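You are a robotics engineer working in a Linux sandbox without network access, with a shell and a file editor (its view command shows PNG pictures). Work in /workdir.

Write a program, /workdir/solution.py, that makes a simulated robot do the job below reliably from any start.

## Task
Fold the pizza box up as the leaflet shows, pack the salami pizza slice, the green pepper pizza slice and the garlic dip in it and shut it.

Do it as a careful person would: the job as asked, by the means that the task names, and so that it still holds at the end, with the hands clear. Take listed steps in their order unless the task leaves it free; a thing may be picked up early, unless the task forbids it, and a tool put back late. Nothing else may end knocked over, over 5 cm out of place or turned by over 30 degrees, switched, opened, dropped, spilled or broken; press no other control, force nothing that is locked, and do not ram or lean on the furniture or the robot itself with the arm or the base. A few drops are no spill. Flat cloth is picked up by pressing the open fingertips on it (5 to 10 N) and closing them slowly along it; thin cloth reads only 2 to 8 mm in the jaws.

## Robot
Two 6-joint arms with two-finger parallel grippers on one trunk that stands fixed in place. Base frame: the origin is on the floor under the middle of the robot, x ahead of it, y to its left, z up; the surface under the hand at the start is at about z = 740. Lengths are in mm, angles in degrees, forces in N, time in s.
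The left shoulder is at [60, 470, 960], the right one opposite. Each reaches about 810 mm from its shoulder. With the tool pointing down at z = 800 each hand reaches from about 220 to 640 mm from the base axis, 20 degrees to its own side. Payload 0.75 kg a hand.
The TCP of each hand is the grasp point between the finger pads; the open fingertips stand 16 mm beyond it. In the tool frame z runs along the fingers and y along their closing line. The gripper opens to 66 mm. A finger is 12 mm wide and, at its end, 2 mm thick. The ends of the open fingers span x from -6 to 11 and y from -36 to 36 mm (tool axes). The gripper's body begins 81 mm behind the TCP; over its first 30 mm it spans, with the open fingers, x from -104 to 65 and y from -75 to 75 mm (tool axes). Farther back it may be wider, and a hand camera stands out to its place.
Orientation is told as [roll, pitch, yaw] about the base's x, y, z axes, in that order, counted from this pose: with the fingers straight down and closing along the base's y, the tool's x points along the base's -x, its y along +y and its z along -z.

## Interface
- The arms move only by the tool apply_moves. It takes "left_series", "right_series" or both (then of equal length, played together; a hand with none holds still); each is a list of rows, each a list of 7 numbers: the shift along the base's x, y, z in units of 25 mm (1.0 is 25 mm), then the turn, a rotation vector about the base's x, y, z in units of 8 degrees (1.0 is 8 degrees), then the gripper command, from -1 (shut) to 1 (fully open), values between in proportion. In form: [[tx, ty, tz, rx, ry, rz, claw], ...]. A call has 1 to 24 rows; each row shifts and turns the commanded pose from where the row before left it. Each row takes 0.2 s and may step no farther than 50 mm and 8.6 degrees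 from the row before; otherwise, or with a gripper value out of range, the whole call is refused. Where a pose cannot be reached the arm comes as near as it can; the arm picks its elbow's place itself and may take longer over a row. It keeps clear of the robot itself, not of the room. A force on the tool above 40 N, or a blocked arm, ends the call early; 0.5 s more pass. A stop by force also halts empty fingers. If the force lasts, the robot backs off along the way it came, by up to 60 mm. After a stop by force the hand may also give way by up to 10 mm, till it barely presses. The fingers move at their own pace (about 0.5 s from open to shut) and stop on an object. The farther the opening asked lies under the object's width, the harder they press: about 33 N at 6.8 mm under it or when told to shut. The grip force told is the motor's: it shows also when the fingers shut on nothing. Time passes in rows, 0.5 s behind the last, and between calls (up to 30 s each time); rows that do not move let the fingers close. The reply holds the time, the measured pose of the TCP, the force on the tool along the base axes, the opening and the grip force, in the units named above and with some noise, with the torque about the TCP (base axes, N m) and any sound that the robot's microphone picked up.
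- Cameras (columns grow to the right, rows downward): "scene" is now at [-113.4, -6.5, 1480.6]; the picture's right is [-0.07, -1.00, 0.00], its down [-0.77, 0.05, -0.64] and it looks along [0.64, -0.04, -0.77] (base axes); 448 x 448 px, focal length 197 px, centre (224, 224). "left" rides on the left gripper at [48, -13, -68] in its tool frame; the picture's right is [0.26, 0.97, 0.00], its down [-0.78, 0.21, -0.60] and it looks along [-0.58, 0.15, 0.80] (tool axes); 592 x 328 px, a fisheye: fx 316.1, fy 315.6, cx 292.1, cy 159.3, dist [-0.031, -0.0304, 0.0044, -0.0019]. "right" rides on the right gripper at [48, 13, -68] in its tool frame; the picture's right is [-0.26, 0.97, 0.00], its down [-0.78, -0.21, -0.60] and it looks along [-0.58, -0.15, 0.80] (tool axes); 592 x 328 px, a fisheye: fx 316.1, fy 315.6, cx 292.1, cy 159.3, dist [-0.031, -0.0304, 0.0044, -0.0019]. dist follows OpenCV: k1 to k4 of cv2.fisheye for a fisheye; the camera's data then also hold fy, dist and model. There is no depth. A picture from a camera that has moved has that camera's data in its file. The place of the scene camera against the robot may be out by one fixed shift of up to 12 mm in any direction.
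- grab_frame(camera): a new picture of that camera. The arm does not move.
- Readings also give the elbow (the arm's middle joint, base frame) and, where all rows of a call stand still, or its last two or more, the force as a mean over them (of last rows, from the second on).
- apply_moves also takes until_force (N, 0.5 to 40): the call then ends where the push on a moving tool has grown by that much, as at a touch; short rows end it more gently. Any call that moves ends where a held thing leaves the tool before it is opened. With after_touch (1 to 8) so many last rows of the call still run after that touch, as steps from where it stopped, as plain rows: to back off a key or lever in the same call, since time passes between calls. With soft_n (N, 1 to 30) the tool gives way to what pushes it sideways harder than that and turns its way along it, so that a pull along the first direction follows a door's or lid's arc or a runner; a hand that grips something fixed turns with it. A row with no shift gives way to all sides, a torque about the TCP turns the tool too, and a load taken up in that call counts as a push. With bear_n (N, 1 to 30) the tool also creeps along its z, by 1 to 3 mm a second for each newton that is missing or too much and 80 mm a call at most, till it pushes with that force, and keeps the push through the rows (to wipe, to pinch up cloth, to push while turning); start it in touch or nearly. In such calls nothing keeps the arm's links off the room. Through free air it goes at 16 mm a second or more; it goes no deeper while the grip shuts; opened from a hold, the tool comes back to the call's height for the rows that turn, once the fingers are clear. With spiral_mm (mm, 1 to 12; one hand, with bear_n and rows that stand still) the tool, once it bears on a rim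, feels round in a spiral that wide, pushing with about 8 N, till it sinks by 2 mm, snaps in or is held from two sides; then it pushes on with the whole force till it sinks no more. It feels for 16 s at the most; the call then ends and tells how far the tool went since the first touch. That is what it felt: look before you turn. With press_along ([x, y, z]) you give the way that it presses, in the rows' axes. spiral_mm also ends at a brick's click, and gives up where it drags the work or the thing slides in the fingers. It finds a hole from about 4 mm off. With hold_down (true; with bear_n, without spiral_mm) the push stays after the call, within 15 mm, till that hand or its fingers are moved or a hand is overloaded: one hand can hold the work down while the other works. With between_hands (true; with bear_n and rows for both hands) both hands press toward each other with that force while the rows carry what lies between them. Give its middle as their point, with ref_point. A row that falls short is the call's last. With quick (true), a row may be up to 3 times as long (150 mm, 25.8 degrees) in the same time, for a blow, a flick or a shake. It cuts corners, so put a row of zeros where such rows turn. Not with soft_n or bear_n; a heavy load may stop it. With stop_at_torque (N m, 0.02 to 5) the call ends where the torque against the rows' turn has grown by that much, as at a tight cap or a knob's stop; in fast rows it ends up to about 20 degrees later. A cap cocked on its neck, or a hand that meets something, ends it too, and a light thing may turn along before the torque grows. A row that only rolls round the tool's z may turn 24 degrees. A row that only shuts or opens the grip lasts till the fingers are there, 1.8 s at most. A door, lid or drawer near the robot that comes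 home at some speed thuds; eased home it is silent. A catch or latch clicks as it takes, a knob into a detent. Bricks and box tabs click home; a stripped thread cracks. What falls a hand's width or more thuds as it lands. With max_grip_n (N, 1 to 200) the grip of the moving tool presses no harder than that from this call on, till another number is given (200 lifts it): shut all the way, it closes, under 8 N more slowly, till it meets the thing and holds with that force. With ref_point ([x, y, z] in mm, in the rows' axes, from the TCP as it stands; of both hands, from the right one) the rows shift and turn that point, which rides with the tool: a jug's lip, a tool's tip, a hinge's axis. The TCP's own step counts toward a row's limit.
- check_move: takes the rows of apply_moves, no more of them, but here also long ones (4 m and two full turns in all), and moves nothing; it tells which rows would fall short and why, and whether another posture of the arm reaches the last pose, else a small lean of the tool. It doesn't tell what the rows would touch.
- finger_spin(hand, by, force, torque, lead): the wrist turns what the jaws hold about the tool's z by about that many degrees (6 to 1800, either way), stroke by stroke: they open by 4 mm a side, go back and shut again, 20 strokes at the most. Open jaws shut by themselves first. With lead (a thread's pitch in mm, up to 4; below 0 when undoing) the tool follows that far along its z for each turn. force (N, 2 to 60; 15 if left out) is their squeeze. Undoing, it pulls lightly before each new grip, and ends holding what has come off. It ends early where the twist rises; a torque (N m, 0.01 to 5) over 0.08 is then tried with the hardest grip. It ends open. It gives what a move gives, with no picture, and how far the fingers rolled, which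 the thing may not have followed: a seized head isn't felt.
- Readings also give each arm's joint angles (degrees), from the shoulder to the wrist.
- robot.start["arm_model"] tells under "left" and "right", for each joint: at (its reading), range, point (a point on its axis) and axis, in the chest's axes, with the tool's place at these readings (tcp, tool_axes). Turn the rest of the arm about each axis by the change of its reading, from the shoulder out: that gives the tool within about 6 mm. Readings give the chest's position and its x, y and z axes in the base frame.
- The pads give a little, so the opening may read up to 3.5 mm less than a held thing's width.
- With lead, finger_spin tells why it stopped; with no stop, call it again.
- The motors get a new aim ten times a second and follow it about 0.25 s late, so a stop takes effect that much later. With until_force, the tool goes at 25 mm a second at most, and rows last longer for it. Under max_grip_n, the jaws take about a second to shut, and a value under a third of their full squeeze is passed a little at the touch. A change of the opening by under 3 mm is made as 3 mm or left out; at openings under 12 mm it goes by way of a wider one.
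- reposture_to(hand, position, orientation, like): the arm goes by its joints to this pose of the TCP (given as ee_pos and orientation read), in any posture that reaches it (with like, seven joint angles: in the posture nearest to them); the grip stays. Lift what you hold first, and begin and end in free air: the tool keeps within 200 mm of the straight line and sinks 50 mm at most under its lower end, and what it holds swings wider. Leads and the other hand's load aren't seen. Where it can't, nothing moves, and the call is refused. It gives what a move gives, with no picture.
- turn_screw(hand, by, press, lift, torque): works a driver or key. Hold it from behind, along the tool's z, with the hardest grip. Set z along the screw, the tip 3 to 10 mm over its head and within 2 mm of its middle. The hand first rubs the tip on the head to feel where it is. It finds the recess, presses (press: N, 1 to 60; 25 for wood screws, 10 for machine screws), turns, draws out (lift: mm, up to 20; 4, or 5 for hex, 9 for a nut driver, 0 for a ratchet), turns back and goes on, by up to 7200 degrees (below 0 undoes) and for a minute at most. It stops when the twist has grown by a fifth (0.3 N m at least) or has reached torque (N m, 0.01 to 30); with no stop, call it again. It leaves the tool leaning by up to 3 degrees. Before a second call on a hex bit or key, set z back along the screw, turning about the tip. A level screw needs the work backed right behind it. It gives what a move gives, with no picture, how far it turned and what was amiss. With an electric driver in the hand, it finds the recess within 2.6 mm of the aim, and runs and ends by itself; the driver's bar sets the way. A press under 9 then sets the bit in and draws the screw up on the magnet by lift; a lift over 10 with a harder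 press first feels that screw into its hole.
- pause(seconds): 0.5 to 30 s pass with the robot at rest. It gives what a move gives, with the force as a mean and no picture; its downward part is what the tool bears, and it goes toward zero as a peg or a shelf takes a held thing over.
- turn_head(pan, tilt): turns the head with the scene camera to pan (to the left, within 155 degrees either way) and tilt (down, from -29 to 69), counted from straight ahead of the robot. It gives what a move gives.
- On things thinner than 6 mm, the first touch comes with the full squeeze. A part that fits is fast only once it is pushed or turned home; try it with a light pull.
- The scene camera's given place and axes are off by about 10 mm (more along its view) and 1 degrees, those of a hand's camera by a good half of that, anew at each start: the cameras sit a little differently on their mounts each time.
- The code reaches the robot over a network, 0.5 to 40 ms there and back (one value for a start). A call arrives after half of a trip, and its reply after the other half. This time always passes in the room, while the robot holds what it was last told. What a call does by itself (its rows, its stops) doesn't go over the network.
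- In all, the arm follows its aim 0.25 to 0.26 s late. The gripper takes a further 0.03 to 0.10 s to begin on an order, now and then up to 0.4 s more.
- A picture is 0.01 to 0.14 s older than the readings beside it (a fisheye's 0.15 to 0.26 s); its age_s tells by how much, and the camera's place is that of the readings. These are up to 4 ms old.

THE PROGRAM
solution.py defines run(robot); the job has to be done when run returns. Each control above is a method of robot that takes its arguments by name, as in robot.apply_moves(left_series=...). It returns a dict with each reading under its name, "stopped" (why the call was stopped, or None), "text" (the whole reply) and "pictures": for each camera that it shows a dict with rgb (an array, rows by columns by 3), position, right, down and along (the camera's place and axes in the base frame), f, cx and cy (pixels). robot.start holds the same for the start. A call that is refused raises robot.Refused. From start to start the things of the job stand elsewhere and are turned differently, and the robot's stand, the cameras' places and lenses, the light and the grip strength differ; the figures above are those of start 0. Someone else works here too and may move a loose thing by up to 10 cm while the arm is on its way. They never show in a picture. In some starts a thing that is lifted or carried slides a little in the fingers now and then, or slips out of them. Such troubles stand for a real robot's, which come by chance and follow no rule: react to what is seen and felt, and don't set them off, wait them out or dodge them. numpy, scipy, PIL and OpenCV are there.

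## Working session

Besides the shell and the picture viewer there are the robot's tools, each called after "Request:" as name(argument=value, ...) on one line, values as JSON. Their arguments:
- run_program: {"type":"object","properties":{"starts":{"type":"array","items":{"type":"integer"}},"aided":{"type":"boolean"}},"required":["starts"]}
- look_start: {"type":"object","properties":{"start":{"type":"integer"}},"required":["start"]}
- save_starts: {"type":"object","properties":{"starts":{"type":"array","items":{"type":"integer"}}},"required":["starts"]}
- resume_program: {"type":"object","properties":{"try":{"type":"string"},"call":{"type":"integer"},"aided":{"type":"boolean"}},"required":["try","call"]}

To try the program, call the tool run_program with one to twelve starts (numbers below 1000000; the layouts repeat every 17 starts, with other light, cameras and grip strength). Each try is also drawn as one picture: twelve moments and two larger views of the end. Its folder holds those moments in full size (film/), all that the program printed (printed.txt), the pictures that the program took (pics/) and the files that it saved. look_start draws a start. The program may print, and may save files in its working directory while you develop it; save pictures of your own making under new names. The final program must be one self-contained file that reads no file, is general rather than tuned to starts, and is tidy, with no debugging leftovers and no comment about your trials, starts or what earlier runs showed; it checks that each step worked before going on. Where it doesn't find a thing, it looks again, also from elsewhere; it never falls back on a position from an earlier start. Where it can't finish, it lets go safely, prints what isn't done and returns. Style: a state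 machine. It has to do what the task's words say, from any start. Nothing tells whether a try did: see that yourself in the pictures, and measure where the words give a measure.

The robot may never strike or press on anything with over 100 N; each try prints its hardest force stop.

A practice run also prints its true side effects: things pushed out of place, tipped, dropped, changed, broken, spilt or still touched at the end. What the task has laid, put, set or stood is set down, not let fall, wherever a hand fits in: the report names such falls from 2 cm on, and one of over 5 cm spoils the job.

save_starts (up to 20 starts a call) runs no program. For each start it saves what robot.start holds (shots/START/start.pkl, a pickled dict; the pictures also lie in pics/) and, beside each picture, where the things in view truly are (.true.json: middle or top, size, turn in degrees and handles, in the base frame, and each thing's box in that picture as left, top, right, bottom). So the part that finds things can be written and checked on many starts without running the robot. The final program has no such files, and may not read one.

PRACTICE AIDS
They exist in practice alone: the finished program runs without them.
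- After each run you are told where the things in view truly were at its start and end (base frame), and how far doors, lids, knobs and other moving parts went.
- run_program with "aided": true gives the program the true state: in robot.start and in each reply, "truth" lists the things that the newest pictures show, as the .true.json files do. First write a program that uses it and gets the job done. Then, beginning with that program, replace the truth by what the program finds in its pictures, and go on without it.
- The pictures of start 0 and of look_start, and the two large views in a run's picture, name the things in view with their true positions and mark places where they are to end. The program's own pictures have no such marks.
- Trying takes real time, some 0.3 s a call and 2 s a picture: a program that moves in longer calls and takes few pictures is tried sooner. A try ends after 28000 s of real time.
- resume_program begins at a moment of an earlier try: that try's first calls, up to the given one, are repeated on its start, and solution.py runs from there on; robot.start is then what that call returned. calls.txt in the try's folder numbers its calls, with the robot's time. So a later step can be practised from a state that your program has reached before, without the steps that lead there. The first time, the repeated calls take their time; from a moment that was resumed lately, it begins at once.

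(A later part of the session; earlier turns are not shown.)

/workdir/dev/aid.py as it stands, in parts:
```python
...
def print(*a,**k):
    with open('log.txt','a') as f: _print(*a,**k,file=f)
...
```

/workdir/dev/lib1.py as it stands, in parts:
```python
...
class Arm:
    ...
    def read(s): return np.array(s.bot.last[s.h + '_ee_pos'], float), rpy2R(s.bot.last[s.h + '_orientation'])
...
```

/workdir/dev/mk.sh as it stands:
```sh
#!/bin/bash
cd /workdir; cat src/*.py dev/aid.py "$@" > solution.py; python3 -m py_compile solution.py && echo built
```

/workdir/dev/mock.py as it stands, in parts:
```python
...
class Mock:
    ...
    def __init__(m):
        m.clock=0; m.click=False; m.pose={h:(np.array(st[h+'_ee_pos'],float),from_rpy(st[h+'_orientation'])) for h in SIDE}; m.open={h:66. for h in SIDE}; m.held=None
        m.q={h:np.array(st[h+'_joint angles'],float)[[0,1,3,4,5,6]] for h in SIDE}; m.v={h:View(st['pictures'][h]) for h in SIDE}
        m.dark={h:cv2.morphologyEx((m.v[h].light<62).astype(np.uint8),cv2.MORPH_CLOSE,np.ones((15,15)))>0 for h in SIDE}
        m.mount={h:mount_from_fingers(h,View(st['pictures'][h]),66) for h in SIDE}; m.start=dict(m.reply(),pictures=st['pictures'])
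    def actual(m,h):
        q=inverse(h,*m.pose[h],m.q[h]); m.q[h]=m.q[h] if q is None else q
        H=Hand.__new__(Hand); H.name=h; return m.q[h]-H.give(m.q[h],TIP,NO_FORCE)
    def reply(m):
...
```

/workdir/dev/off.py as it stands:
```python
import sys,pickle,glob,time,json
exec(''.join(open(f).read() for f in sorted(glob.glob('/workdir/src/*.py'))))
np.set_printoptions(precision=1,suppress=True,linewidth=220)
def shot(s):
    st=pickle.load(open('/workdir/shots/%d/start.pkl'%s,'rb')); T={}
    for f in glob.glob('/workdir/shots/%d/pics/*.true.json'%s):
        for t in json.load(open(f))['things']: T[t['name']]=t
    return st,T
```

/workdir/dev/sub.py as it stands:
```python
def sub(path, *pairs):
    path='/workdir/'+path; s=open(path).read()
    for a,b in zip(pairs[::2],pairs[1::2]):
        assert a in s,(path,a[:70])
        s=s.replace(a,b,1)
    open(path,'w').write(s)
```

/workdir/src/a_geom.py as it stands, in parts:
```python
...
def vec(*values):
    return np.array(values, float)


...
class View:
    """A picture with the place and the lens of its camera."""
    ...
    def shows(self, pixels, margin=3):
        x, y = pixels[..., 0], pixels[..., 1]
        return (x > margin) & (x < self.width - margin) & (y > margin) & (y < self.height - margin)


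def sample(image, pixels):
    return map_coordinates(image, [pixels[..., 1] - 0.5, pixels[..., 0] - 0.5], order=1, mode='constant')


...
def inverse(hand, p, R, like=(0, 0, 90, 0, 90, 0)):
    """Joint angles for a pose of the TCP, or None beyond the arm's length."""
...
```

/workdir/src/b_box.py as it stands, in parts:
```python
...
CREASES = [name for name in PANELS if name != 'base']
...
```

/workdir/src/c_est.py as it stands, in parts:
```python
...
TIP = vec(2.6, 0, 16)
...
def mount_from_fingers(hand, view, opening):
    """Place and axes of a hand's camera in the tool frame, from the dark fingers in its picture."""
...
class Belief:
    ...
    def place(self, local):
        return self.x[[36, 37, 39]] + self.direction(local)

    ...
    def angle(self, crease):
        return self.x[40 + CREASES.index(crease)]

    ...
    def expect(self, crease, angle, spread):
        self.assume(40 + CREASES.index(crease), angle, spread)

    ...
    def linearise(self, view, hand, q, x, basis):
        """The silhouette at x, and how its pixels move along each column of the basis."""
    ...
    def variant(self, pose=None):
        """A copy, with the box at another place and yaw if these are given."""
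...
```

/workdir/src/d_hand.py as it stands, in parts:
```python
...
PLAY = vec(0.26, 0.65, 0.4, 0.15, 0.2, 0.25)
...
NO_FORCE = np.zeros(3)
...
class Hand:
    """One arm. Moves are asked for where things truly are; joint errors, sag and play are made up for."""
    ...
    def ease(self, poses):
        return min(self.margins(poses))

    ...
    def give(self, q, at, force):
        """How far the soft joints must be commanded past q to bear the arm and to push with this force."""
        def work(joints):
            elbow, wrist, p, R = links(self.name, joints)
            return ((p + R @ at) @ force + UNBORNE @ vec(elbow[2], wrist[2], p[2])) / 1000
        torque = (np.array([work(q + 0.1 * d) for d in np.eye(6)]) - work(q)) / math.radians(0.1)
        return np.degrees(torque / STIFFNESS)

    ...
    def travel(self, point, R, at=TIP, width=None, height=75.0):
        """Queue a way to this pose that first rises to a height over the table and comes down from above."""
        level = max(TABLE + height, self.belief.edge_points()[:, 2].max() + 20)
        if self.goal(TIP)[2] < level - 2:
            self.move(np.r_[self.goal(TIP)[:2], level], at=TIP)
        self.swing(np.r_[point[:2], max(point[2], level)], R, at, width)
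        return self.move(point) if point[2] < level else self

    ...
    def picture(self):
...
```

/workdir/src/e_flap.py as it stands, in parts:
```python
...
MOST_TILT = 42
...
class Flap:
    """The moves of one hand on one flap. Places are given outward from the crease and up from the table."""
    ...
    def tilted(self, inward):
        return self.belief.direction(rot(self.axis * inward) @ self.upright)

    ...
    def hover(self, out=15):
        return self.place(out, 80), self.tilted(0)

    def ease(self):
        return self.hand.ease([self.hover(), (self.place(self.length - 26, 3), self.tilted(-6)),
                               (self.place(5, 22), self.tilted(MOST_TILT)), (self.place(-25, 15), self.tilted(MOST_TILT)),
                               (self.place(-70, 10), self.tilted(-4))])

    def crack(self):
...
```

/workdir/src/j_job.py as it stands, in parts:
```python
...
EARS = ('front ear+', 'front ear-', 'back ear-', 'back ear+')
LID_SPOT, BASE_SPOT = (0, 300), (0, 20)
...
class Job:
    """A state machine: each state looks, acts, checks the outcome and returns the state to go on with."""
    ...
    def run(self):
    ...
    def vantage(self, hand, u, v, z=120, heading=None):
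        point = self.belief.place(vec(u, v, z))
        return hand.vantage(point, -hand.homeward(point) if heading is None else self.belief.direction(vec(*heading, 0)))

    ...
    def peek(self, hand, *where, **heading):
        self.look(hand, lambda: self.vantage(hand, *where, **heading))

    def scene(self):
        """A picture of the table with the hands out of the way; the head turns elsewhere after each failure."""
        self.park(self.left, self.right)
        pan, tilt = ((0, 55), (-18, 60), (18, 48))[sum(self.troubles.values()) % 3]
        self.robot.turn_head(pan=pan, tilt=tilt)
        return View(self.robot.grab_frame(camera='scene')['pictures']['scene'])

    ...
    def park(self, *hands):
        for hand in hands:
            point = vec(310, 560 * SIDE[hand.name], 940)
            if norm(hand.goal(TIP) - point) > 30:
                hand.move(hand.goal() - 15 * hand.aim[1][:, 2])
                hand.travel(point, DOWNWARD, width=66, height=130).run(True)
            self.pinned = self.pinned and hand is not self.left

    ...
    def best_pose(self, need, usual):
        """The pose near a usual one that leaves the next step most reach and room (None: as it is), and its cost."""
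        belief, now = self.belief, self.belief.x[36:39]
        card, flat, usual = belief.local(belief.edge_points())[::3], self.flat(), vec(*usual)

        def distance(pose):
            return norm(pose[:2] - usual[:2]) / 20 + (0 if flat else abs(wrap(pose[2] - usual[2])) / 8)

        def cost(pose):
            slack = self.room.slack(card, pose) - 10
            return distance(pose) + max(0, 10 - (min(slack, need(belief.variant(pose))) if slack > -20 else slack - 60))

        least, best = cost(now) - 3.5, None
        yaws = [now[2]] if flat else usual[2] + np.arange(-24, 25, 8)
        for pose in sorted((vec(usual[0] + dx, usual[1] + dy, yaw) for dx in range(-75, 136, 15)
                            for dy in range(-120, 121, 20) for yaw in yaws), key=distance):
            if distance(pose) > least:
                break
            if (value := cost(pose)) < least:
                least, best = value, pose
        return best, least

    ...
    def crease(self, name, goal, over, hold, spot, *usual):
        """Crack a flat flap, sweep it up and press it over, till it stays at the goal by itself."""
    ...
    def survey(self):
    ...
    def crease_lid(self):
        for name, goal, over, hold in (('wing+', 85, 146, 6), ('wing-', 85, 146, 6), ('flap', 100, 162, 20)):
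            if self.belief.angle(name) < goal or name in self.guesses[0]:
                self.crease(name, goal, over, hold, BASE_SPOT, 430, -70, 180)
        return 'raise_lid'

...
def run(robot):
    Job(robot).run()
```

```bash
cd /workdir; python3 - <<'E'
exec(open('/workdir/dev/sub.py').read())
sub('dev/mock.py',"H=Hand.__new__(Hand); H.name=h; return m.q[h]-H.give(m.q[h],TIP,NO_FORCE)",
"H=Hand.__new__(Hand); H.name=h; m.rest[h]=np.clip(m.rest.get(h,m.q[h]),m.q[h]-PLAY,m.q[h]+PLAY); return m.rest[h]-H.give(m.q[h],TIP,NO_FORCE)",
"m.held=None\n","m.held=None; m.rest={}\n")
E
time python3 dev/mock.py 8 9000 | cut -c1-110
```

```text
87 off -0,-0,-0.2 z-0.4 
 #772 look r n82 0.88 s0.7 at 479,-34,-187 off -0,-1,-0.4 z-0.5 
crease_lid: the wing- does not stay up
 #782 look r n89 1.00 s0.3 at 478,-33,173 off -1,0,-0.2 z-0.5 
== crease_lid CK 782 t=1486 479,-33,741 y-187 t0 fr=90 to=88 in=92 si+=90 fe+=92 be+=92 wi+=89 si-=90 fe-=92 b
== crease wing- CK 782 t=1486 479,-33,741 y-187 t0 fr=90 to=88 in=92 si+=90 fe+=92 be+=92 wi+=89 si-=90 fe-=92
 #785 look r n86 1.00 s0.2 at 478,-32,173 off -1,1,-0.2 z-0.5 
 #793 look r n84 0.99 s0.7 at 478,-32,173 off -1,1,-0.2 z-0.5 
 #796 look r n86 1.00 s0.1 at 478,-32,173 off -1,1,-0.2 z-0.5 
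 #804 look r n85 1.00 s0.7 at 478,-32,173 off -1,1,-0.2 z-0.5 
 #807 look r n86 1.00 s0.1 at 478,-32,173 off -1,1,-0.2 z-0.5 
 #815 look r n86 1.00 s0.6 at 478,-32,173 off -1,1,-0.2 z-0.5 
 #818 look r n86 1.00 s0.1 at 478,-32,173 off -1,1,-0.2 z-0.5 
 #826 look r n85 1.00 s0.6 at 478,-32,173 off -1,1,-0.2 z-0.5 
 #829 look l n89 0.84 s0.7 at 479,-34,173 off -0,-1,-0.3 z-0.5 
 #834 look r n81 0.87 s0.6 at 479,-34,173 off -0,-1,-0.4 z-0.5 
 #839 look r n86 1.00 s0.6 at 479,-33,173 off -0,-0,-0.2 z-0.5 
 #847 look r n85 1.00 s0.8 at 479,-33,173 off -0,0,-0.2 z-0.5 
 #850 look r n86 1.00 s0.1 at 479,-33,173 off -0,0,-0.2 z-0.5 
 #858 look r n85 1.00 s0.8 at 479,-32,173 off -0,1,-0.2 z-0.5 
 #861 look r n86 1.00 s0.1 at 479,-33,173 off -0,0,-0.2 z-0.5 
 #869 look r n84 0.99 s0.8 at 479,-32,173 off -0,1,-0.2 z-0.5 
 #872 look r n86 1.00 s0.2 at 479,-32,173 off -0,1,-0.3 z-0.5 
 #880 look r n85 1.00 s0.7 at 478,-32,173 off -1,1,-0.3 z-0.5 
 #883 look l n82 0.82 s0.4 at 479,-33,173 off -0,-0,-0.3 z-0.5 
 #888 look r n82 0.88 s0.6 at 479,-34,173 off -0,-1,-0.4 z-0.5 
 #893 look r n85 1.00 s0.5 at 479,-33,173 off -0,0,-0.2 z-0.5 
 #901 look r n85 1.00 s0.8 at 479,-33,173 off -0,0,-0.2 z-0.5 
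 #904 look r n86 1.00 s0.1 at 479,-33,173 off -0,0,-0.2 z-0.5 
 #912 look r n85 1.00 s0.8 at 479,-32,173 off -0,1,-0.2 z-0.5 
 #915 look r n86 1.00 s0.1 at 479,-33,173 off -0,0,-0.3 z-0.5 
 #923 look r n85 1.00 s0.7 at 479,-33,173 off -0,0,-0.2 z-0.5 
 #926 look r n86 1.00 s0.1 at 479,-33,173 off -0,0,-0.2 z-0.5 
 #934 look r n85 1.00 s0.7 at 478,-32,173 off -1,1,-0.2 z-0.5 
 #937 look l n77 0.80 s0.3 at 479,-33,173 off -0,0,-0.3 z-0.5 
 #942 look r n83 0.89 s0.7 at 479,-34,173 off -0,-1,-0.4 z-0.5 
 #947 look r n85 1.00 s0.4 at 479,-33,173 off -0,0,-0.2 z-0.5 
 #955 look r n84 0.99 s0.8 at 479,-33,173 off -0,0,-0.2 z-0.5 
 #958 look r n86 1.00 s0.1 at 479,-33,173 off -0,0,-0.2 z-0.5 
 #966 look r n85 1.00 s0.7 at 478,-33,173 off -1,0,-0.2 z-0.5 
 #969 look r n86 1.00 s0.1 at 479,-33,173 off -0,0,-0.2 z-0.5 
 #977 look r n85 1.00 s0.7 at 478,-32,173 off -1,1,-0.3 z-0.5 
 #980 look r n86 1.00 s0.1 at 478,-32,173 off -1,1,-0.3 z-0.5 
 #988 look r n85 1.00 s0.7 at 478,-32,173 off -1,1,-0.3 z-0.5 
 #991 look l n82 0.83 s0.4 at 479,-33,173 off -0,-0,-0.3 z-0.5 
 #996 look r n83 0.88 s0.6 at 479,-34,173 off -0,-1,-0.4 z-0.6 
 #1001 look r n85 1.00 s0.5 at 479,-33,173 off -0,-0,-0.3 z-0.6 
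 #1009 look r n86 1.00 s0.8 at 479,-33,173 off -0,0,-0.2 z-0.6 
 #1012 look r n85 0.99 s0.2 at 479,-33,173 off -0,0,-0.2 z-0.6 
 #1020 look r n84 0.99 s0.8 at 479,-33,173 off -0,0,-0.2 z-0.6 
 #1023 look r n86 1.00 s0.1 at 479,-33,173 off -0,0,-0.3 z-0.6 
 #1031 look r n85 1.00 s0.7 at 478,-33,173 off -1,0,-0.3 z-0.6 
 #1034 look r n86 1.00 s0.2 at 479,-33,173 off -0,0,-0.2 z-0.6 
 #1042 look r n85 1.00 s0.7 at 478,-32,173 off -1,1,-0.2 z-0.6 
 #1045 look l n98 0.84 s0.5 at 479,-33,173 off -0,-0,-0.3 z-0.6 
 #1050 look r n84 0.89 s0.6 at 479,-34,173 off -0,-1,-0.4 z-0.6 
 #1055 look r n85 1.00 s0.5 at 479,-33,173 off 0,0,-0.3 z-0.6 
 #1063 look r n85 1.00 s0.8 at 479,-33,173 off -0,0,-0.2 z-0.6 
 #1066 look r n86 1.00 s0.1 at 479,-33,173 off -0,0,-0.3 z-0.6 
 #1074 look r n85 1.00 s0.8 at 479,-33,173 off -0,0,-0.3 z-0.6 
 #1077 look r n86 1.00 s0.1 at 479,-33,173 off -0,0,-0.3 z-0.6 
 #1085 look r n85 1.00 s0.7 at 479,-33,173 off -0,0,-0.3 z-0.6 
 #1088 look r n86 1.00 s0.1 at 479,-33,173 off -0,0,-0.3 z-0.6 
 #1096 look r n85 1.00 s0.7 at 479,-32,173 off -0,1,-0.2 z-0.6 
 #1099 look l n90 0.90 s0.3 at 479,-33,173 off -0,0,-0.3 z-0.6 
 #1104 look r n83 0.89 s0.6 at 479,-33,173 off -0,-0,-0.4 z-0.6 
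 #1109 look r n85 1.00 s0.5 at 479,-33,173 off -0,0,-0.2 z-0.6 
 #1117 look r n86 1.00 s0.8 at 479,-33,173 off -0,0,-0.3 z-0.6 
 #1120 look r n86 1.00 s0.1 at 479,-33,173 off -0,0,-0.3 z-0.6 
 #1128 look r n85 1.00 s0.7 at 479,-32,173 off -0,1,-0.3 z-0.6 
 #1131 look r n86 1.00 s0.1 at 479,-32,173 off -0,1,-0.3 z-0.6 
 #1139 look r n85 1.00 s0.7 at 478,-32,173 off -1,1,-0.3 z-0.6 
 #1142 look r n86 1.00 s0.1 at 478,-32,173 off -1,1,-0.3 z-0.6 
 #1150 look r n85 1.00 s0.7 at 478,-32,173 off -1,1,-0.3 z-0.6 
 #1153 look l n95 0.85 s0.4 at 479,-33,173 off -0,0,-0.2 z-0.6 
 #1158 look r n82 0.88 s0.7 at 479,-34,173 off -0,-1,-0.5 z-0.7 
 #1163 look r n85 1.00 s0.4 at 479,-33,173 off -0,0,-0.3 z-0.7 
 #1171 look r n85 1.00 s0.8 at 479,-33,173 off -0,0,-0.3 z-0.7 
 #1174 look r n86 1.00 s0.1 at 479,-32,173 off -0,1,-0.3 z-0.7 
 #1182 look r n85 1.00 s0.7 at 479,-32,173 off -0,1,-0.3 z-0.7 
 #1185 look r n86 1.00 s0.1 at 479,-33,173 off -0,0,-0.3 z-0.7 
 #1193 look r n85 1.00 s0.7 at 479,-32,173 off -0,1,-0.2 z-0.7 
 #1196 look r n86 1.00 s0.1 at 479,-32,173 off -0,1,-0.3 z-0.7 
 #1204 look r n85 1.00 s0.7 at 478,-32,173 off -1,1,-0.3 z-0.7 
 #1207 look l n80 0.81 s0.4 at 479,-33,173 off -0,-0,-0.3 z-0.7 
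 #1212 look r n84 0.90 s0.7 at 479,-34,172 off -0,-1,-0.5 z-0.7 
 #1217 look r n85 1.00 s0.5 at 479,-33,173 off -0,0,-0.3 z-0.7 
 #1225 look r n85 1.00 s0.8 at 479,-33,173 off -0,0,-0.3 z-0.7 
 #1228 look r n86 1.00 s0.1 at 479,-33,173 off -0,0,-0.3 z-0.7 
 #1236 look r n86 1.00 s0.7 at 478,-32,173 off -1,1,-0.3 z-0.7 
 #1239 look r n86 1.00 s0.1 at 478,-32,173 off -1,1,-0.4 z-0.7 
 #1247 look r n85 1.00 s0.7 at 478,-32,173 off -1,1,-0.3 z-0.7 
 #1250 look r n86 1.00 s0.1 at 478,-32,173 off -1,1,-0.3 z-0.7 
 #1258 look r n85 1.00 s0.7 at 478,-32,173 off -1,1,-0.3 z-0.7 
 #1261 look l n91 0.87 s0.5 at 479,-33,173 off -0,-0,-0.4 z-0.7 
 #1266 look r n81 0.88 s0.6 at 479,-34,173 off -0,-1,-0.5 z-0.7 
crease_lid: the wing- does not stay up
 #1276 look r n89 1.00 s0.3 at 479,-33,173 off -0,0,-0.3 z-0.7 
== crease_lid CK 1276 t=2378 479,-33,741 y173 t0 fr=90 to=88 in=92 si+=90 fe+=92 be+=92 wi+=89 si-=90 fe-=92 b
== crease wing- CK 1276 t=2378 479,-33,741 y173 t0 fr=90 to=88 in=92 si+=90 fe+=92 be+=92 wi+=89 si-=90 fe-=92
 #1279 look r n86 1.00 s0.2 at 479,-32,173 off -0,1,-0.3 z-0.7 
 #1287 look r n86 1.00 s0.7 at 448,8,181 off -1,1,-0.3 z-0.7 
 #1290 look l n102 0.88 s0.6 at 449,7,181 off 0,-0,-0.3 z-0.7 
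 #1295 look r n82 0.87 s0.7 at 449,7,180 off 0,-0,-0.6 z-0.7 
 #1305 look r n84 0.89 s0.3 at 449,7,180 off -0,-0,-0.5 z-0.8 wi-=29~3(28)
 #1315 look r n81 0.89 s0.3 at 449,6,180 off -0,-1,-0.6 z-0.8 wi-=69~1(70)
 #1323 look r n69 1.00 s0.7 at 449,7,181 off 0,-0,-0.5 z-0.8 wi-=89~1(89)
== crease flap CK 1323 t=2451 449,7,741 y181 t0 fr=90 to=88 in=92 si+=90 fe+=92 be+=92 wi+=89 si-=90 fe-=92 be
 #1327 look r n86 1.00 s0.4 at 449,7,181 off -0,0,-0.3 z-0.8 
 #1335 look r n86 1.00 s0.7 at 433,-72,181 off -1,1,-0.3 z-0.8 
 #1338 look l n99 0.98 s0.4 at 434,-73,181 off -0,-0,-0.4 z-0.8 
 #1343 look r n36 1.00 s0.4 at 434,-73,181 off -0,-0,-0.2 z-0.8 
 #1353 look r n36 1.00 s0.2 at 434,-73,181 off 0,-0,-0.3 z-0.8 fl=29~3(28)
 #1363 look r n34 0.97 s0.1 at 434,-73,181 off 0,-0,-0.2 z-0.8 fl=70~1(70)
 #1371 look r n42 0.98 s1.6 at 434,-73,181 off -0,-0,-0.3 z-0.8 fl=105~1(105)
== raise_lid CK 1371 t=2546 434,-73,741 y181 t0 fr=90 to=88 in=92 fl=105 si+=90 fe+=92 be+=92 wi+=89 si-=90 fe
 #1376 look r n85 1.00 s0.2 at 434,-73,181 off -0,0,-0.3 z-0.8 
 #1384 look r n84 1.00 s0.7 at 388,18,181 off -1,1,-0.3 z-0.8 
 #1387 look l n139 0.99 s0.2 at 389,18,181 off -0,1,-0.3 z-0.8 
 #1393 look r n202 0.99 s1.0 at 389,16,181 off 0,-1,-0.2 z-0.8 
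 #1403 look r n193 0.99 s0.4 at 389,16,181 off 0,-1,-0.2 z-0.8 ba=14~1(14) li=0~1(0)
== raise_lid CK 1403 t=2609 389,17,741 y181 t0 fr=90 to=88 in=92 ba=14 fl=105 si+=90 fe+=92 be+=92 wi+=89 si-=
 #1407 look l n121 0.99 s0.5 at 389,17,181 off 0,-0,-0.4 z-0.8 
 #1413 look r n222 1.00 s1.1 at 389,17,181 off 0,0,-0.3 z-0.8 
 #1421 look r n210 0.95 s2.1 at 389,14,181 off 0,-3,-0.5 z-0.8 ba=37~1(42) li=7~1(0)
== pack CK 1421 t=2652 389,17,741 y181 t0 fr=90 to=88 in=92 ba=42 fl=105 si+=90 fe+=92 be+=92 wi+=89 si-=90 fe
== shut CK 1421 t=2652 389,17,741 y181 t0 fr=90 to=88 in=92 ba=42 fl=105 si+=90 fe+=92 be+=92 wi+=89 si-=90 fe
 #1425 look l n112 0.97 s1.0 at 389,16,181 off 0,-1,-0.5 z-0.8 
 #1431 look r n150 0.97 s0.8 at 389,15,181 off 0,-2,-0.4 z-0.8 
 #1444 look l n160 0.97 s0.6 at 389,16,181 off 0,-1,-0.3 z-0.9 ba=87~2(88) li=90~2(90)
END t=2735 real=123 389,17,741 y181 t0 fr=90 to=88 in=92 ba=88 li=90 fl=105 si+=90 fe+=92 be+=92 wi+=89 si-=90

real	2m4.563s
user	3m14.658s
sys	0m0.646s
```

```bash
cd /workdir; cat > /tmp/t.py <<'E'
exec(open('/workdir/dev/off.py').read())
st,T=shot(0)
class F: start=st
J=Job(F); B=J.belief
for name,yaws,ys in (('wing-',(164,172,180,188,196),(-110,-70,-30,10)),('side+',(-16,-8,0,8),(-325,-285,-245))):
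  for yaw in yaws:
    print(name,yaw,' | '.join(' '.join('%3.0f'%Flap(B.variant(vec(x,y,yaw)),J.right,name).ease() for x in (370,400,430,460,490)) for y in ys))
for pose in ((430,-70,180),(475,-30,172)):
    f=Flap(B.variant(vec(*pose)),J.right,'wing-')
    for t in (-6,20,42):
        R=f.tilted(t); print(pose,t,inverse('right',f.place(0,20)-R@TIP,R).round())
E
python3 /tmp/t.py
```

```text
wing- 164 -50 -48 -46 -44 -42 | -50 -50 -50 -50 -50 | -50 -50 -50  21  20 |  27  27  25  23  18
wing- 172 -47 -44 -41 -38 -35 | -46 -44 -42 -39 -50 | -50 -50 -50 -50  14 | -50  20  19  17  11
wing- 180 -42 -39 -35 -32 -29 | -42 -39 -36 -33 -30 | -42 -39 -37 -50 -71 | -50 -50 -50   8  -3
wing- 188 -37 -33 -30 -26 -22 | -36 -33 -29 -26 -50 | -36 -33 -30 -27 -50 | -36 -33 -71 -50 -50
wing- 196 -32 -28 -24 -20 -50 | -31 -27 -23 -50 -50 | -30 -26 -23 -50 -50 | -29 -26 -50 -50 -50
side+ -16 -45 -43 -50 -50   9 | -50 -50  18  14   6 |  23  22  17  11   2
side+ -8 -43 -41 -38 -36 -69 | -44 -42 -50 -50   4 | -50  17  15   8  -2
side+ 0 -41 -38 -35 -32 -29 | -41 -38 -36 -33 -71 | -42 -50 -65   6 -50
side+ 8 -40 -37 -33 -29 -26 | -39 -36 -33 -29 -26 | -38 -36 -33 -30 -50
(430, -70, 180) -6 [ 19.  43.  79.   2.  63. -72.]
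(430, -70, 180) 20 [ 23.  32. 106. -18.  25. -51.]
(430, -70, 180) 42 [  28.   31.  121.   61.  -21. -128.]
(475, -30, 172) -6 [ 21.  47.  72.   3.  66. -62.]
(475, -30, 172) 20 [ 28.  35.  98. -22.  32. -37.]
(475, -30, 172) 42 [ 34.  35. 112. -92.  26.  35.]
```

```bash
cd /workdir; python3 - <<'E'
exec(open('/workdir/dev/sub.py').read())
sub('src/e_flap.py','''        return self.hand.ease([self.hover(), (self.place(self.length - 26, 3), self.tilted(-6)),
                               (self.place(5, 22), self.tilted(MOST_TILT)), (self.place(-25, 15), self.tilted(MOST_TILT)),
                               (self.place(-70, 10), self.tilted(-4))])
''','''        return self.hand.ease([(self.place(-70, 10), self.tilted(-4)), self.hover(), (self.place(self.length - 26, 3), self.tilted(-6))]
                              + [(self.place(out, tilt / 2), self.tilted(tilt))
                                 for out, tilt in ((15, 12), (10, 22), (5, 30), (0, 36), (0, MOST_TILT), (-25, MOST_TILT))])
''')
sub('src/j_job.py',"        least, best = cost(now) - 3.5, None\n","        least, best = cost(now) - 6, None\n")
E
python3 /tmp/t.py | head -9; python3 dev/plan.py 0 2 8 13 15
```

```text
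wing- 164   5   6   7   8   8 |   9  10  11  11  12 |  13  14  15  15  16 |  17  18  19  20  18
wing- 172   3   3   3   3   4 |   6   7   7   7   8 |  10  10  10  11  11 |  14  14  15  15  11
wing- 180  -1  -1  -1  -1  -1 |   2   2   3   2   2 |   6   6   6   6   4 |  10  10  10   8  -3
wing- 188  -5  -5  -6  -6  -5 |  -2  -1  -3  -3 -50 |   2   1   1   1 -50 |   6   5   5 -50 -50
wing- 196 -31 -27 -23 -19 -50 |  -6  -7 -22 -50 -50 |  -3  -4  -4 -50 -50 |   0   0 -50 -50 -50
side+ -16   9   9  10  11   9 |  13  13  14  14   6 |  17  17  17  11   2
side+ -8   5   5   6   6   6 |   9   9  10  10   4 |  12  13  13   8  -2
side+ 0   1   1   2   1   1 |   5   5   5   4   1 |   8   9   8   6 -50
side+ 8  -3  -3  -2  -4  -4 |   0   0   0  -1  -1 |   4   4   3   3 -50
 0 (544,243) | s+ 405,-245,5 e6 | s- 510,-325,0 e9 | ears 420,-295,0 e13 | T 435,-90,165 e8 [40/40 m14] | w+ 430,-70,196 e8 | w- 430,-70,164 e10 | fl 430,-70,180 e10 | lid 415,20,180 e4 6s
 2 (350,290) | s+ 420,-265,-5 e10 | s- - e15 | ears - e11 | T 375,-70,173 e11 [67/67 m12] | w+ 430,-70,180 e10 | w- - e3 | fl - e10 | lid 385,20,180 e10 1s
 8 (400,291) | s+ 375,-185,22 e1 | s- 420,-285,0 e11 | ears - e14 | T 375,-70,173 e11 [60/60 m10] | w+ 430,-70,180 e10 | w- - e3 | fl - e10 | lid 385,20,180 e10 1s
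13 (350,241) | s+ - e13 | s- 420,-285,0 e11 | ears - e14 | T 345,-90,173 e9 [69/69 m12] | w+ 430,-70,180 e10 | w- - e3 | fl - e10 | lid 385,20,180 e10 1s
15 (450,241) | s+ 420,-285,-8 e9 | s- - e14 | ears - e13 | T 345,-90,173 e9 [56/56 m9] | w+ 430,-70,180 e10 | w- - e3 | fl - e10 | lid 385,20,180 e10 1s
```

```bash
cd /workdir; python3 - <<'E'
exec(open('/workdir/dev/sub.py').read())
sub('src/j_job.py',"cost(now) - 6,","cost(now) - 5,",
'''        for name, goal, over, hold in (('wing+', 85, 146, 6), ('wing-', 85, 146, 6), ('flap', 100, 162, 20)):
            if self.belief.angle(name) < goal or name in self.guesses[0]:
                self.crease(name, goal, over, hold, BASE_SPOT, 430, -70, 180)
''','''        for name, goal, over, hold, usual in (('wing+', 85, 146, 6, (430, -70, 180)), ('wing-', 85, 146, 6, (420, -20, 173)),
                                              ('flap', 100, 162, 20, (420, -40, 175))):
            if self.belief.angle(name) < goal or name in self.guesses[0]:
                self.crease(name, goal, over, hold, BASE_SPOT, *usual)
''')
E
cat > dev/e45.py <<'E'
def main(r):
    J=Job(r); J.state=J.survey(); L=J.left; J.park(J.right); J.peek(L,0,300)
    L.travel(*L.vantage(vec(330,280,960),vec(1,0,0))).run(True); v=L.picture(); r.log.append(('note',('food','all',v.place,v.axes),{}))
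    for n in ('salami pizza slice','green pepper pizza slice','garlic dip'):
        p=vec(*r.T[n]['centre'])
        for z,h in ((110,vec(1,0,0)),(45,vec(0,-1,0))):
            try: L.travel(*L.vantage(vec(max(p[0],275),p[1],p[2]+z),h)).run(True); v=L.picture(); r.log.append(('note',('food',n,v.place,v.axes),{}))
            except Trouble as e: print(e)
    J.run()
E
dev/mk.sh dev/e45.py; python3 dev/mock.py 0 30000 | grep -v look | cut -c1-70
```

```text
built
== survey CK 0 t=0 539,-265,741 y5 t0 
== fold_sides CK 38 t=59 539,-265,741 y5 t0 
== crease side- CK 38 t=59 539,-265,741 y5 t0 
== crease side+ CK 84 t=149 514,-348,741 y6 t0 si-=85
== fold_ears CK 134 t=247 424,-288,741 y-7 t0 si+=85 si-=85
fold_ears: the front ear- does not stay in
== fold_ears CK 203 t=461 424,-288,741 y-7 t0 si+=85 fe+=92 si-=85 fe-
fold_ears: the front ear- does not stay in
== fold_ears CK 265 t=651 424,-288,741 y-7 t0 si+=85 fe+=92 si-=85 fe-
fold_ears: the front ear- does not stay in
== fold_ears CK 327 t=842 424,-288,741 y-7 t0 si+=85 fe+=92 si-=85 fe-
fold_ears: the front ear- does not stay in
== fold_ears CK 389 t=1032 424,-288,741 y-7 t0 si+=85 fe+=92 si-=85 fe
fold_ears: the front ear- does not stay in
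Not done: the step "fold_ears" did not work, and what follows it is le
END t=1222 real=61 424,-288,741 y-7 t0 si+=85 fe+=92 si-=85 fe-=92
```

```bash
cd /workdir; grep -A12 'fold_ears CK 134' /tmp/mock/log.txt | cut -c1-120; cat > /tmp/t.py <<'E'
exec(open('/workdir/dev/off.py').read())
st,T=shot(0)
class F: start=st
J=Job(F); B=J.belief; v=View(st['pictures']['right']); B.mounts['right']=mount_from_fingers('right',View(st['pictures']['right']),66)
dark=cv2.dilate(cv2.morphologyEx((v.light<62).astype(np.uint8),cv2.MORPH_CLOSE,np.ones((15,15))),np.ones((9,9))).astype(np.float32)
def info(name,u,vv,z,h):
    p,R=J.vantage(J.right,u,vv,z,heading=h); q=inverse('right',p-R@TIP,R)
    if q is None: return 0
    basis=np.zeros((54,1)); basis[40+CREASES.index(name)]=1
    _,at,n,m=B.linearise(v,'right',q,B.x,basis); ok=v.shows(at,8)&(sample(dark,at)<.5)
    return ((np.einsum('ni,ni->n',n,m[:,:,0])*ok)**2).sum()
for s in ('side+','side-'): B.expect(s,85,1)
res={}
for a,b,z,hx,hy in [(a,b,z,*h) for a in (-60,-30,0,30) for b in (0,30,60,90) for z in (75,100) for h in ((1,0),(.8,.6),(.5,.85),(0,1))]:
    out=[]
    for pose in ((405,-295,0),(424,-288,-7)):
      B.x[36:39]=pose
      for name in EARS:
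        s, end = (1 if '+' in name else -1), (1 if 'back' in name else -1)
        B.expect(name,90,1); out.append(info(name,s*a,end*b,z,(s*hx,end*hy)))
    res[a,b,z,hx,hy]=np.array(out)
for k in sorted(res,key=lambda k:-res[k].min())[:6]: print(k,res[k])
E
python3 /tmp/t.py
```

```text
== fold_ears CK 134 t=247 424,-288,741 y-7 t0 si+=85 si-=85
 #137 look r n58 1.00 s0.5 at 425,-288,-7 off 1,-0,0.1 z-0.3 
  #140 ear p89,-123,33 F0,0,0 w0/0 424,-288,741 y-7 t0 si+=85 si-=85
  #142 turned p78,-56,34 F0,0,0 w0/0 424,-288,741 y-7 t0 si+=85 si-=85
 #146 look r n56 1.00 s0.2 at 425,-288,-7 off 1,0,-0.0 z-0.3 fe+=92~2(92)
 #149 look r n26 1.00 s0.3 at 425,-288,-7 off 1,0,0.1 z-0.3 
  #152 ear p-89,-123,33 F0,0,0 w0/0 424,-288,741 y-7 t0 si+=85 fe+=92 si-=85
  #154 turned p-77,-56,34 F0,0,0 w0/0 424,-288,741 y-7 t0 si+=85 fe+=92 si-=85
 #158 look r n24 1.00 s0.4 at 426,-287,-7 off 2,1,0.0 z-0.4 fe-=-0~8(92)
 #161 look r n26 1.00 s0.2 at 426,-287,-7 off 2,1,-0.1 z-0.4 fe-=-0~8(92)
  #164 ear p-89,-123,33 F0,0,0 w0/0 424,-288,741 y-7 t0 si+=85 fe+=92 si-=85 fe-=92
  #166 turned p-79,-55,34 F0,0,0 w0/0 424,-288,741 y-7 t0 si+=85 fe+=92 si-=85 fe-=92
 #170 look r n24 1.00 s0.3 at 425,-287,-7 off 1,1,0.1 z-0.4 fe-=-0~8(92)
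(-30, 60, 75, 0.8, 0.6) [3.4 3.2 2.9 4.9 3.4 3.2 2.9 4.9]
(30, 60, 75, 1, 0) [3.4 4.  2.9 3.4 3.4 4.  2.9 3.4]
(-60, 30, 75, 0.8, 0.6) [3.2 3.2 2.7 4.4 3.2 3.2 2.7 4.4]
(-60, 90, 75, 0, 1) [2.9 4.1 2.5 5.3 2.9 4.1 2.5 5.3]
(-30, 90, 75, 0, 1) [3.5 2.8 3.  2.3 3.5 2.8 3.  2.3]
(-60, 90, 100, 0, 1) [2.4 2.  2.1 2.9 2.4 2.  2.1 2.9]
```

```bash
cd /workdir; python3 - <<'E'
s=open('/tmp/t.py').read()
s=s.replace("for a in (-60,-30,0,30) for b in (0,30,60,90) for z in (75,100)","for a in (-40,-10,20,50) for b in (40,70,100,130) for z in (75,90)")
s=s.replace("for pose in ((405,-295,0),(424,-288,-7)):","for ang,pose in ((0,(405,-295,0)),(90,(424,-288,-7))):").replace("B.expect(name,90,1)","B.expect(name,ang,1)")
open('/tmp/t.py','w').write(s)
E
python3 /tmp/t.py
```

```text
(-10, 70, 75, 0.8, 0.6) [5.1 3.8 1.7 2.3 2.4 2.3 2.  3.9]
(20, 70, 75, 0.8, 0.6) [8.  7.8 1.8 2.5 1.7 1.7 2.5 2.7]
(20, 100, 90, 0.8, 0.6) [7.5 5.3 2.8 3.3 1.8 1.5 1.5 2.8]
(-40, 70, 90, 0.8, 0.6) [3.3 2.4 1.6 1.5 3.3 1.5 2.8 4.5]
(20, 70, 90, 0.8, 0.6) [7.7 7.5 2.1 2.6 1.6 1.6 1.3 2.4]
(50, 100, 75, 0.8, 0.6) [13.2  9.6  4.7  5.   1.5  1.5  1.3  2.4]
```

```bash
cd /workdir; ls; wc -l src/*.py dev/*.py; cat dev/mk.sh
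```

```text
__pycache__
dev
pics
runs
shots
solution.py
src
start0
   162 src/a_geom.py
    80 src/b_box.py
   278 src/c_est.py
   191 src/d_hand.py
   183 src/e_flap.py
   233 src/f_tray.py
    74 src/g_lid.py
   114 src/h_room.py
   344 src/j_job.py
    82 dev/aid.py
    14 dev/an1.py
    26 dev/an10.py
    12 dev/an11.py
    26 dev/an12.py
    25 dev/an13.py
     8 dev/an14.py
    28 dev/an15.py
    49 dev/an16.py
    14 dev/an2.py
    22 dev/an3.py
    21 dev/an4.py
    63 dev/an5.py
    24 dev/an6.py
    29 dev/an7.py
    41 dev/an8.py
    24 dev/an9.py
     9 dev/angs.py
    53 dev/base0.py
    16 dev/chain.py
    14 dev/dump.py
    11 dev/e1.py
    23 dev/e10.py
    22 dev/e11.py
    31 dev/e12.py
    53 dev/e13.py
    25 dev/e14.py
     8 dev/e15.py
    11 dev/e16.py
    18 dev/e17.py
     6 dev/e18.py
     3 dev/e19.py
    28 dev/e2.py
     5 dev/e20.py
    13 dev/e21.py
    11 dev/e22.py
     7 dev/e23.py
     8 dev/e24.py
    30 dev/e25.py
    11 dev/e26.py
    17 dev/e27.py
     4 dev/e28.py
     3 dev/e29.py
    29 dev/e3.py
    31 dev/e30.py
    33 dev/e31.py
    19 dev/e32.py
     9 dev/e33.py
    11 dev/e34.py
    14 dev/e35.py
     9 dev/e36.py
    12 dev/e37.py
     4 dev/e38.py
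    11 dev/e39.py
    28 dev/e4.py
    14 dev/e40.py
    12 dev/e41.py
    12 dev/e42.py
    16 dev/e43.py
    13 dev/e44.py
     9 dev/e45.py
    22 dev/e5.py
    34 dev/e6.py
    34 dev/e7.py
    23 dev/e8.py
    21 dev/e9.py
   173 dev/f_tray_041.py
   182 dev/f_tray_043.py
    36 dev/flatfit.py
    66 dev/fold.py
    37 dev/kin.py
   126 dev/lib1.py
    20 dev/logger.py
    78 dev/mock.py
    17 dev/mont.py
     8 dev/off.py
    58 dev/old_front.py
    27 dev/plan.py
    25 dev/reach.py
     6 dev/sub.py
    54 dev/sweep.py
    20 dev/t1.py
    15 dev/top.py
    15 dev/vt.py
  3990 total
#!/bin/bash
cd /workdir; cat src/*.py dev/aid.py "$@" > solution.py; python3 -m py_compile solution.py && echo built
```

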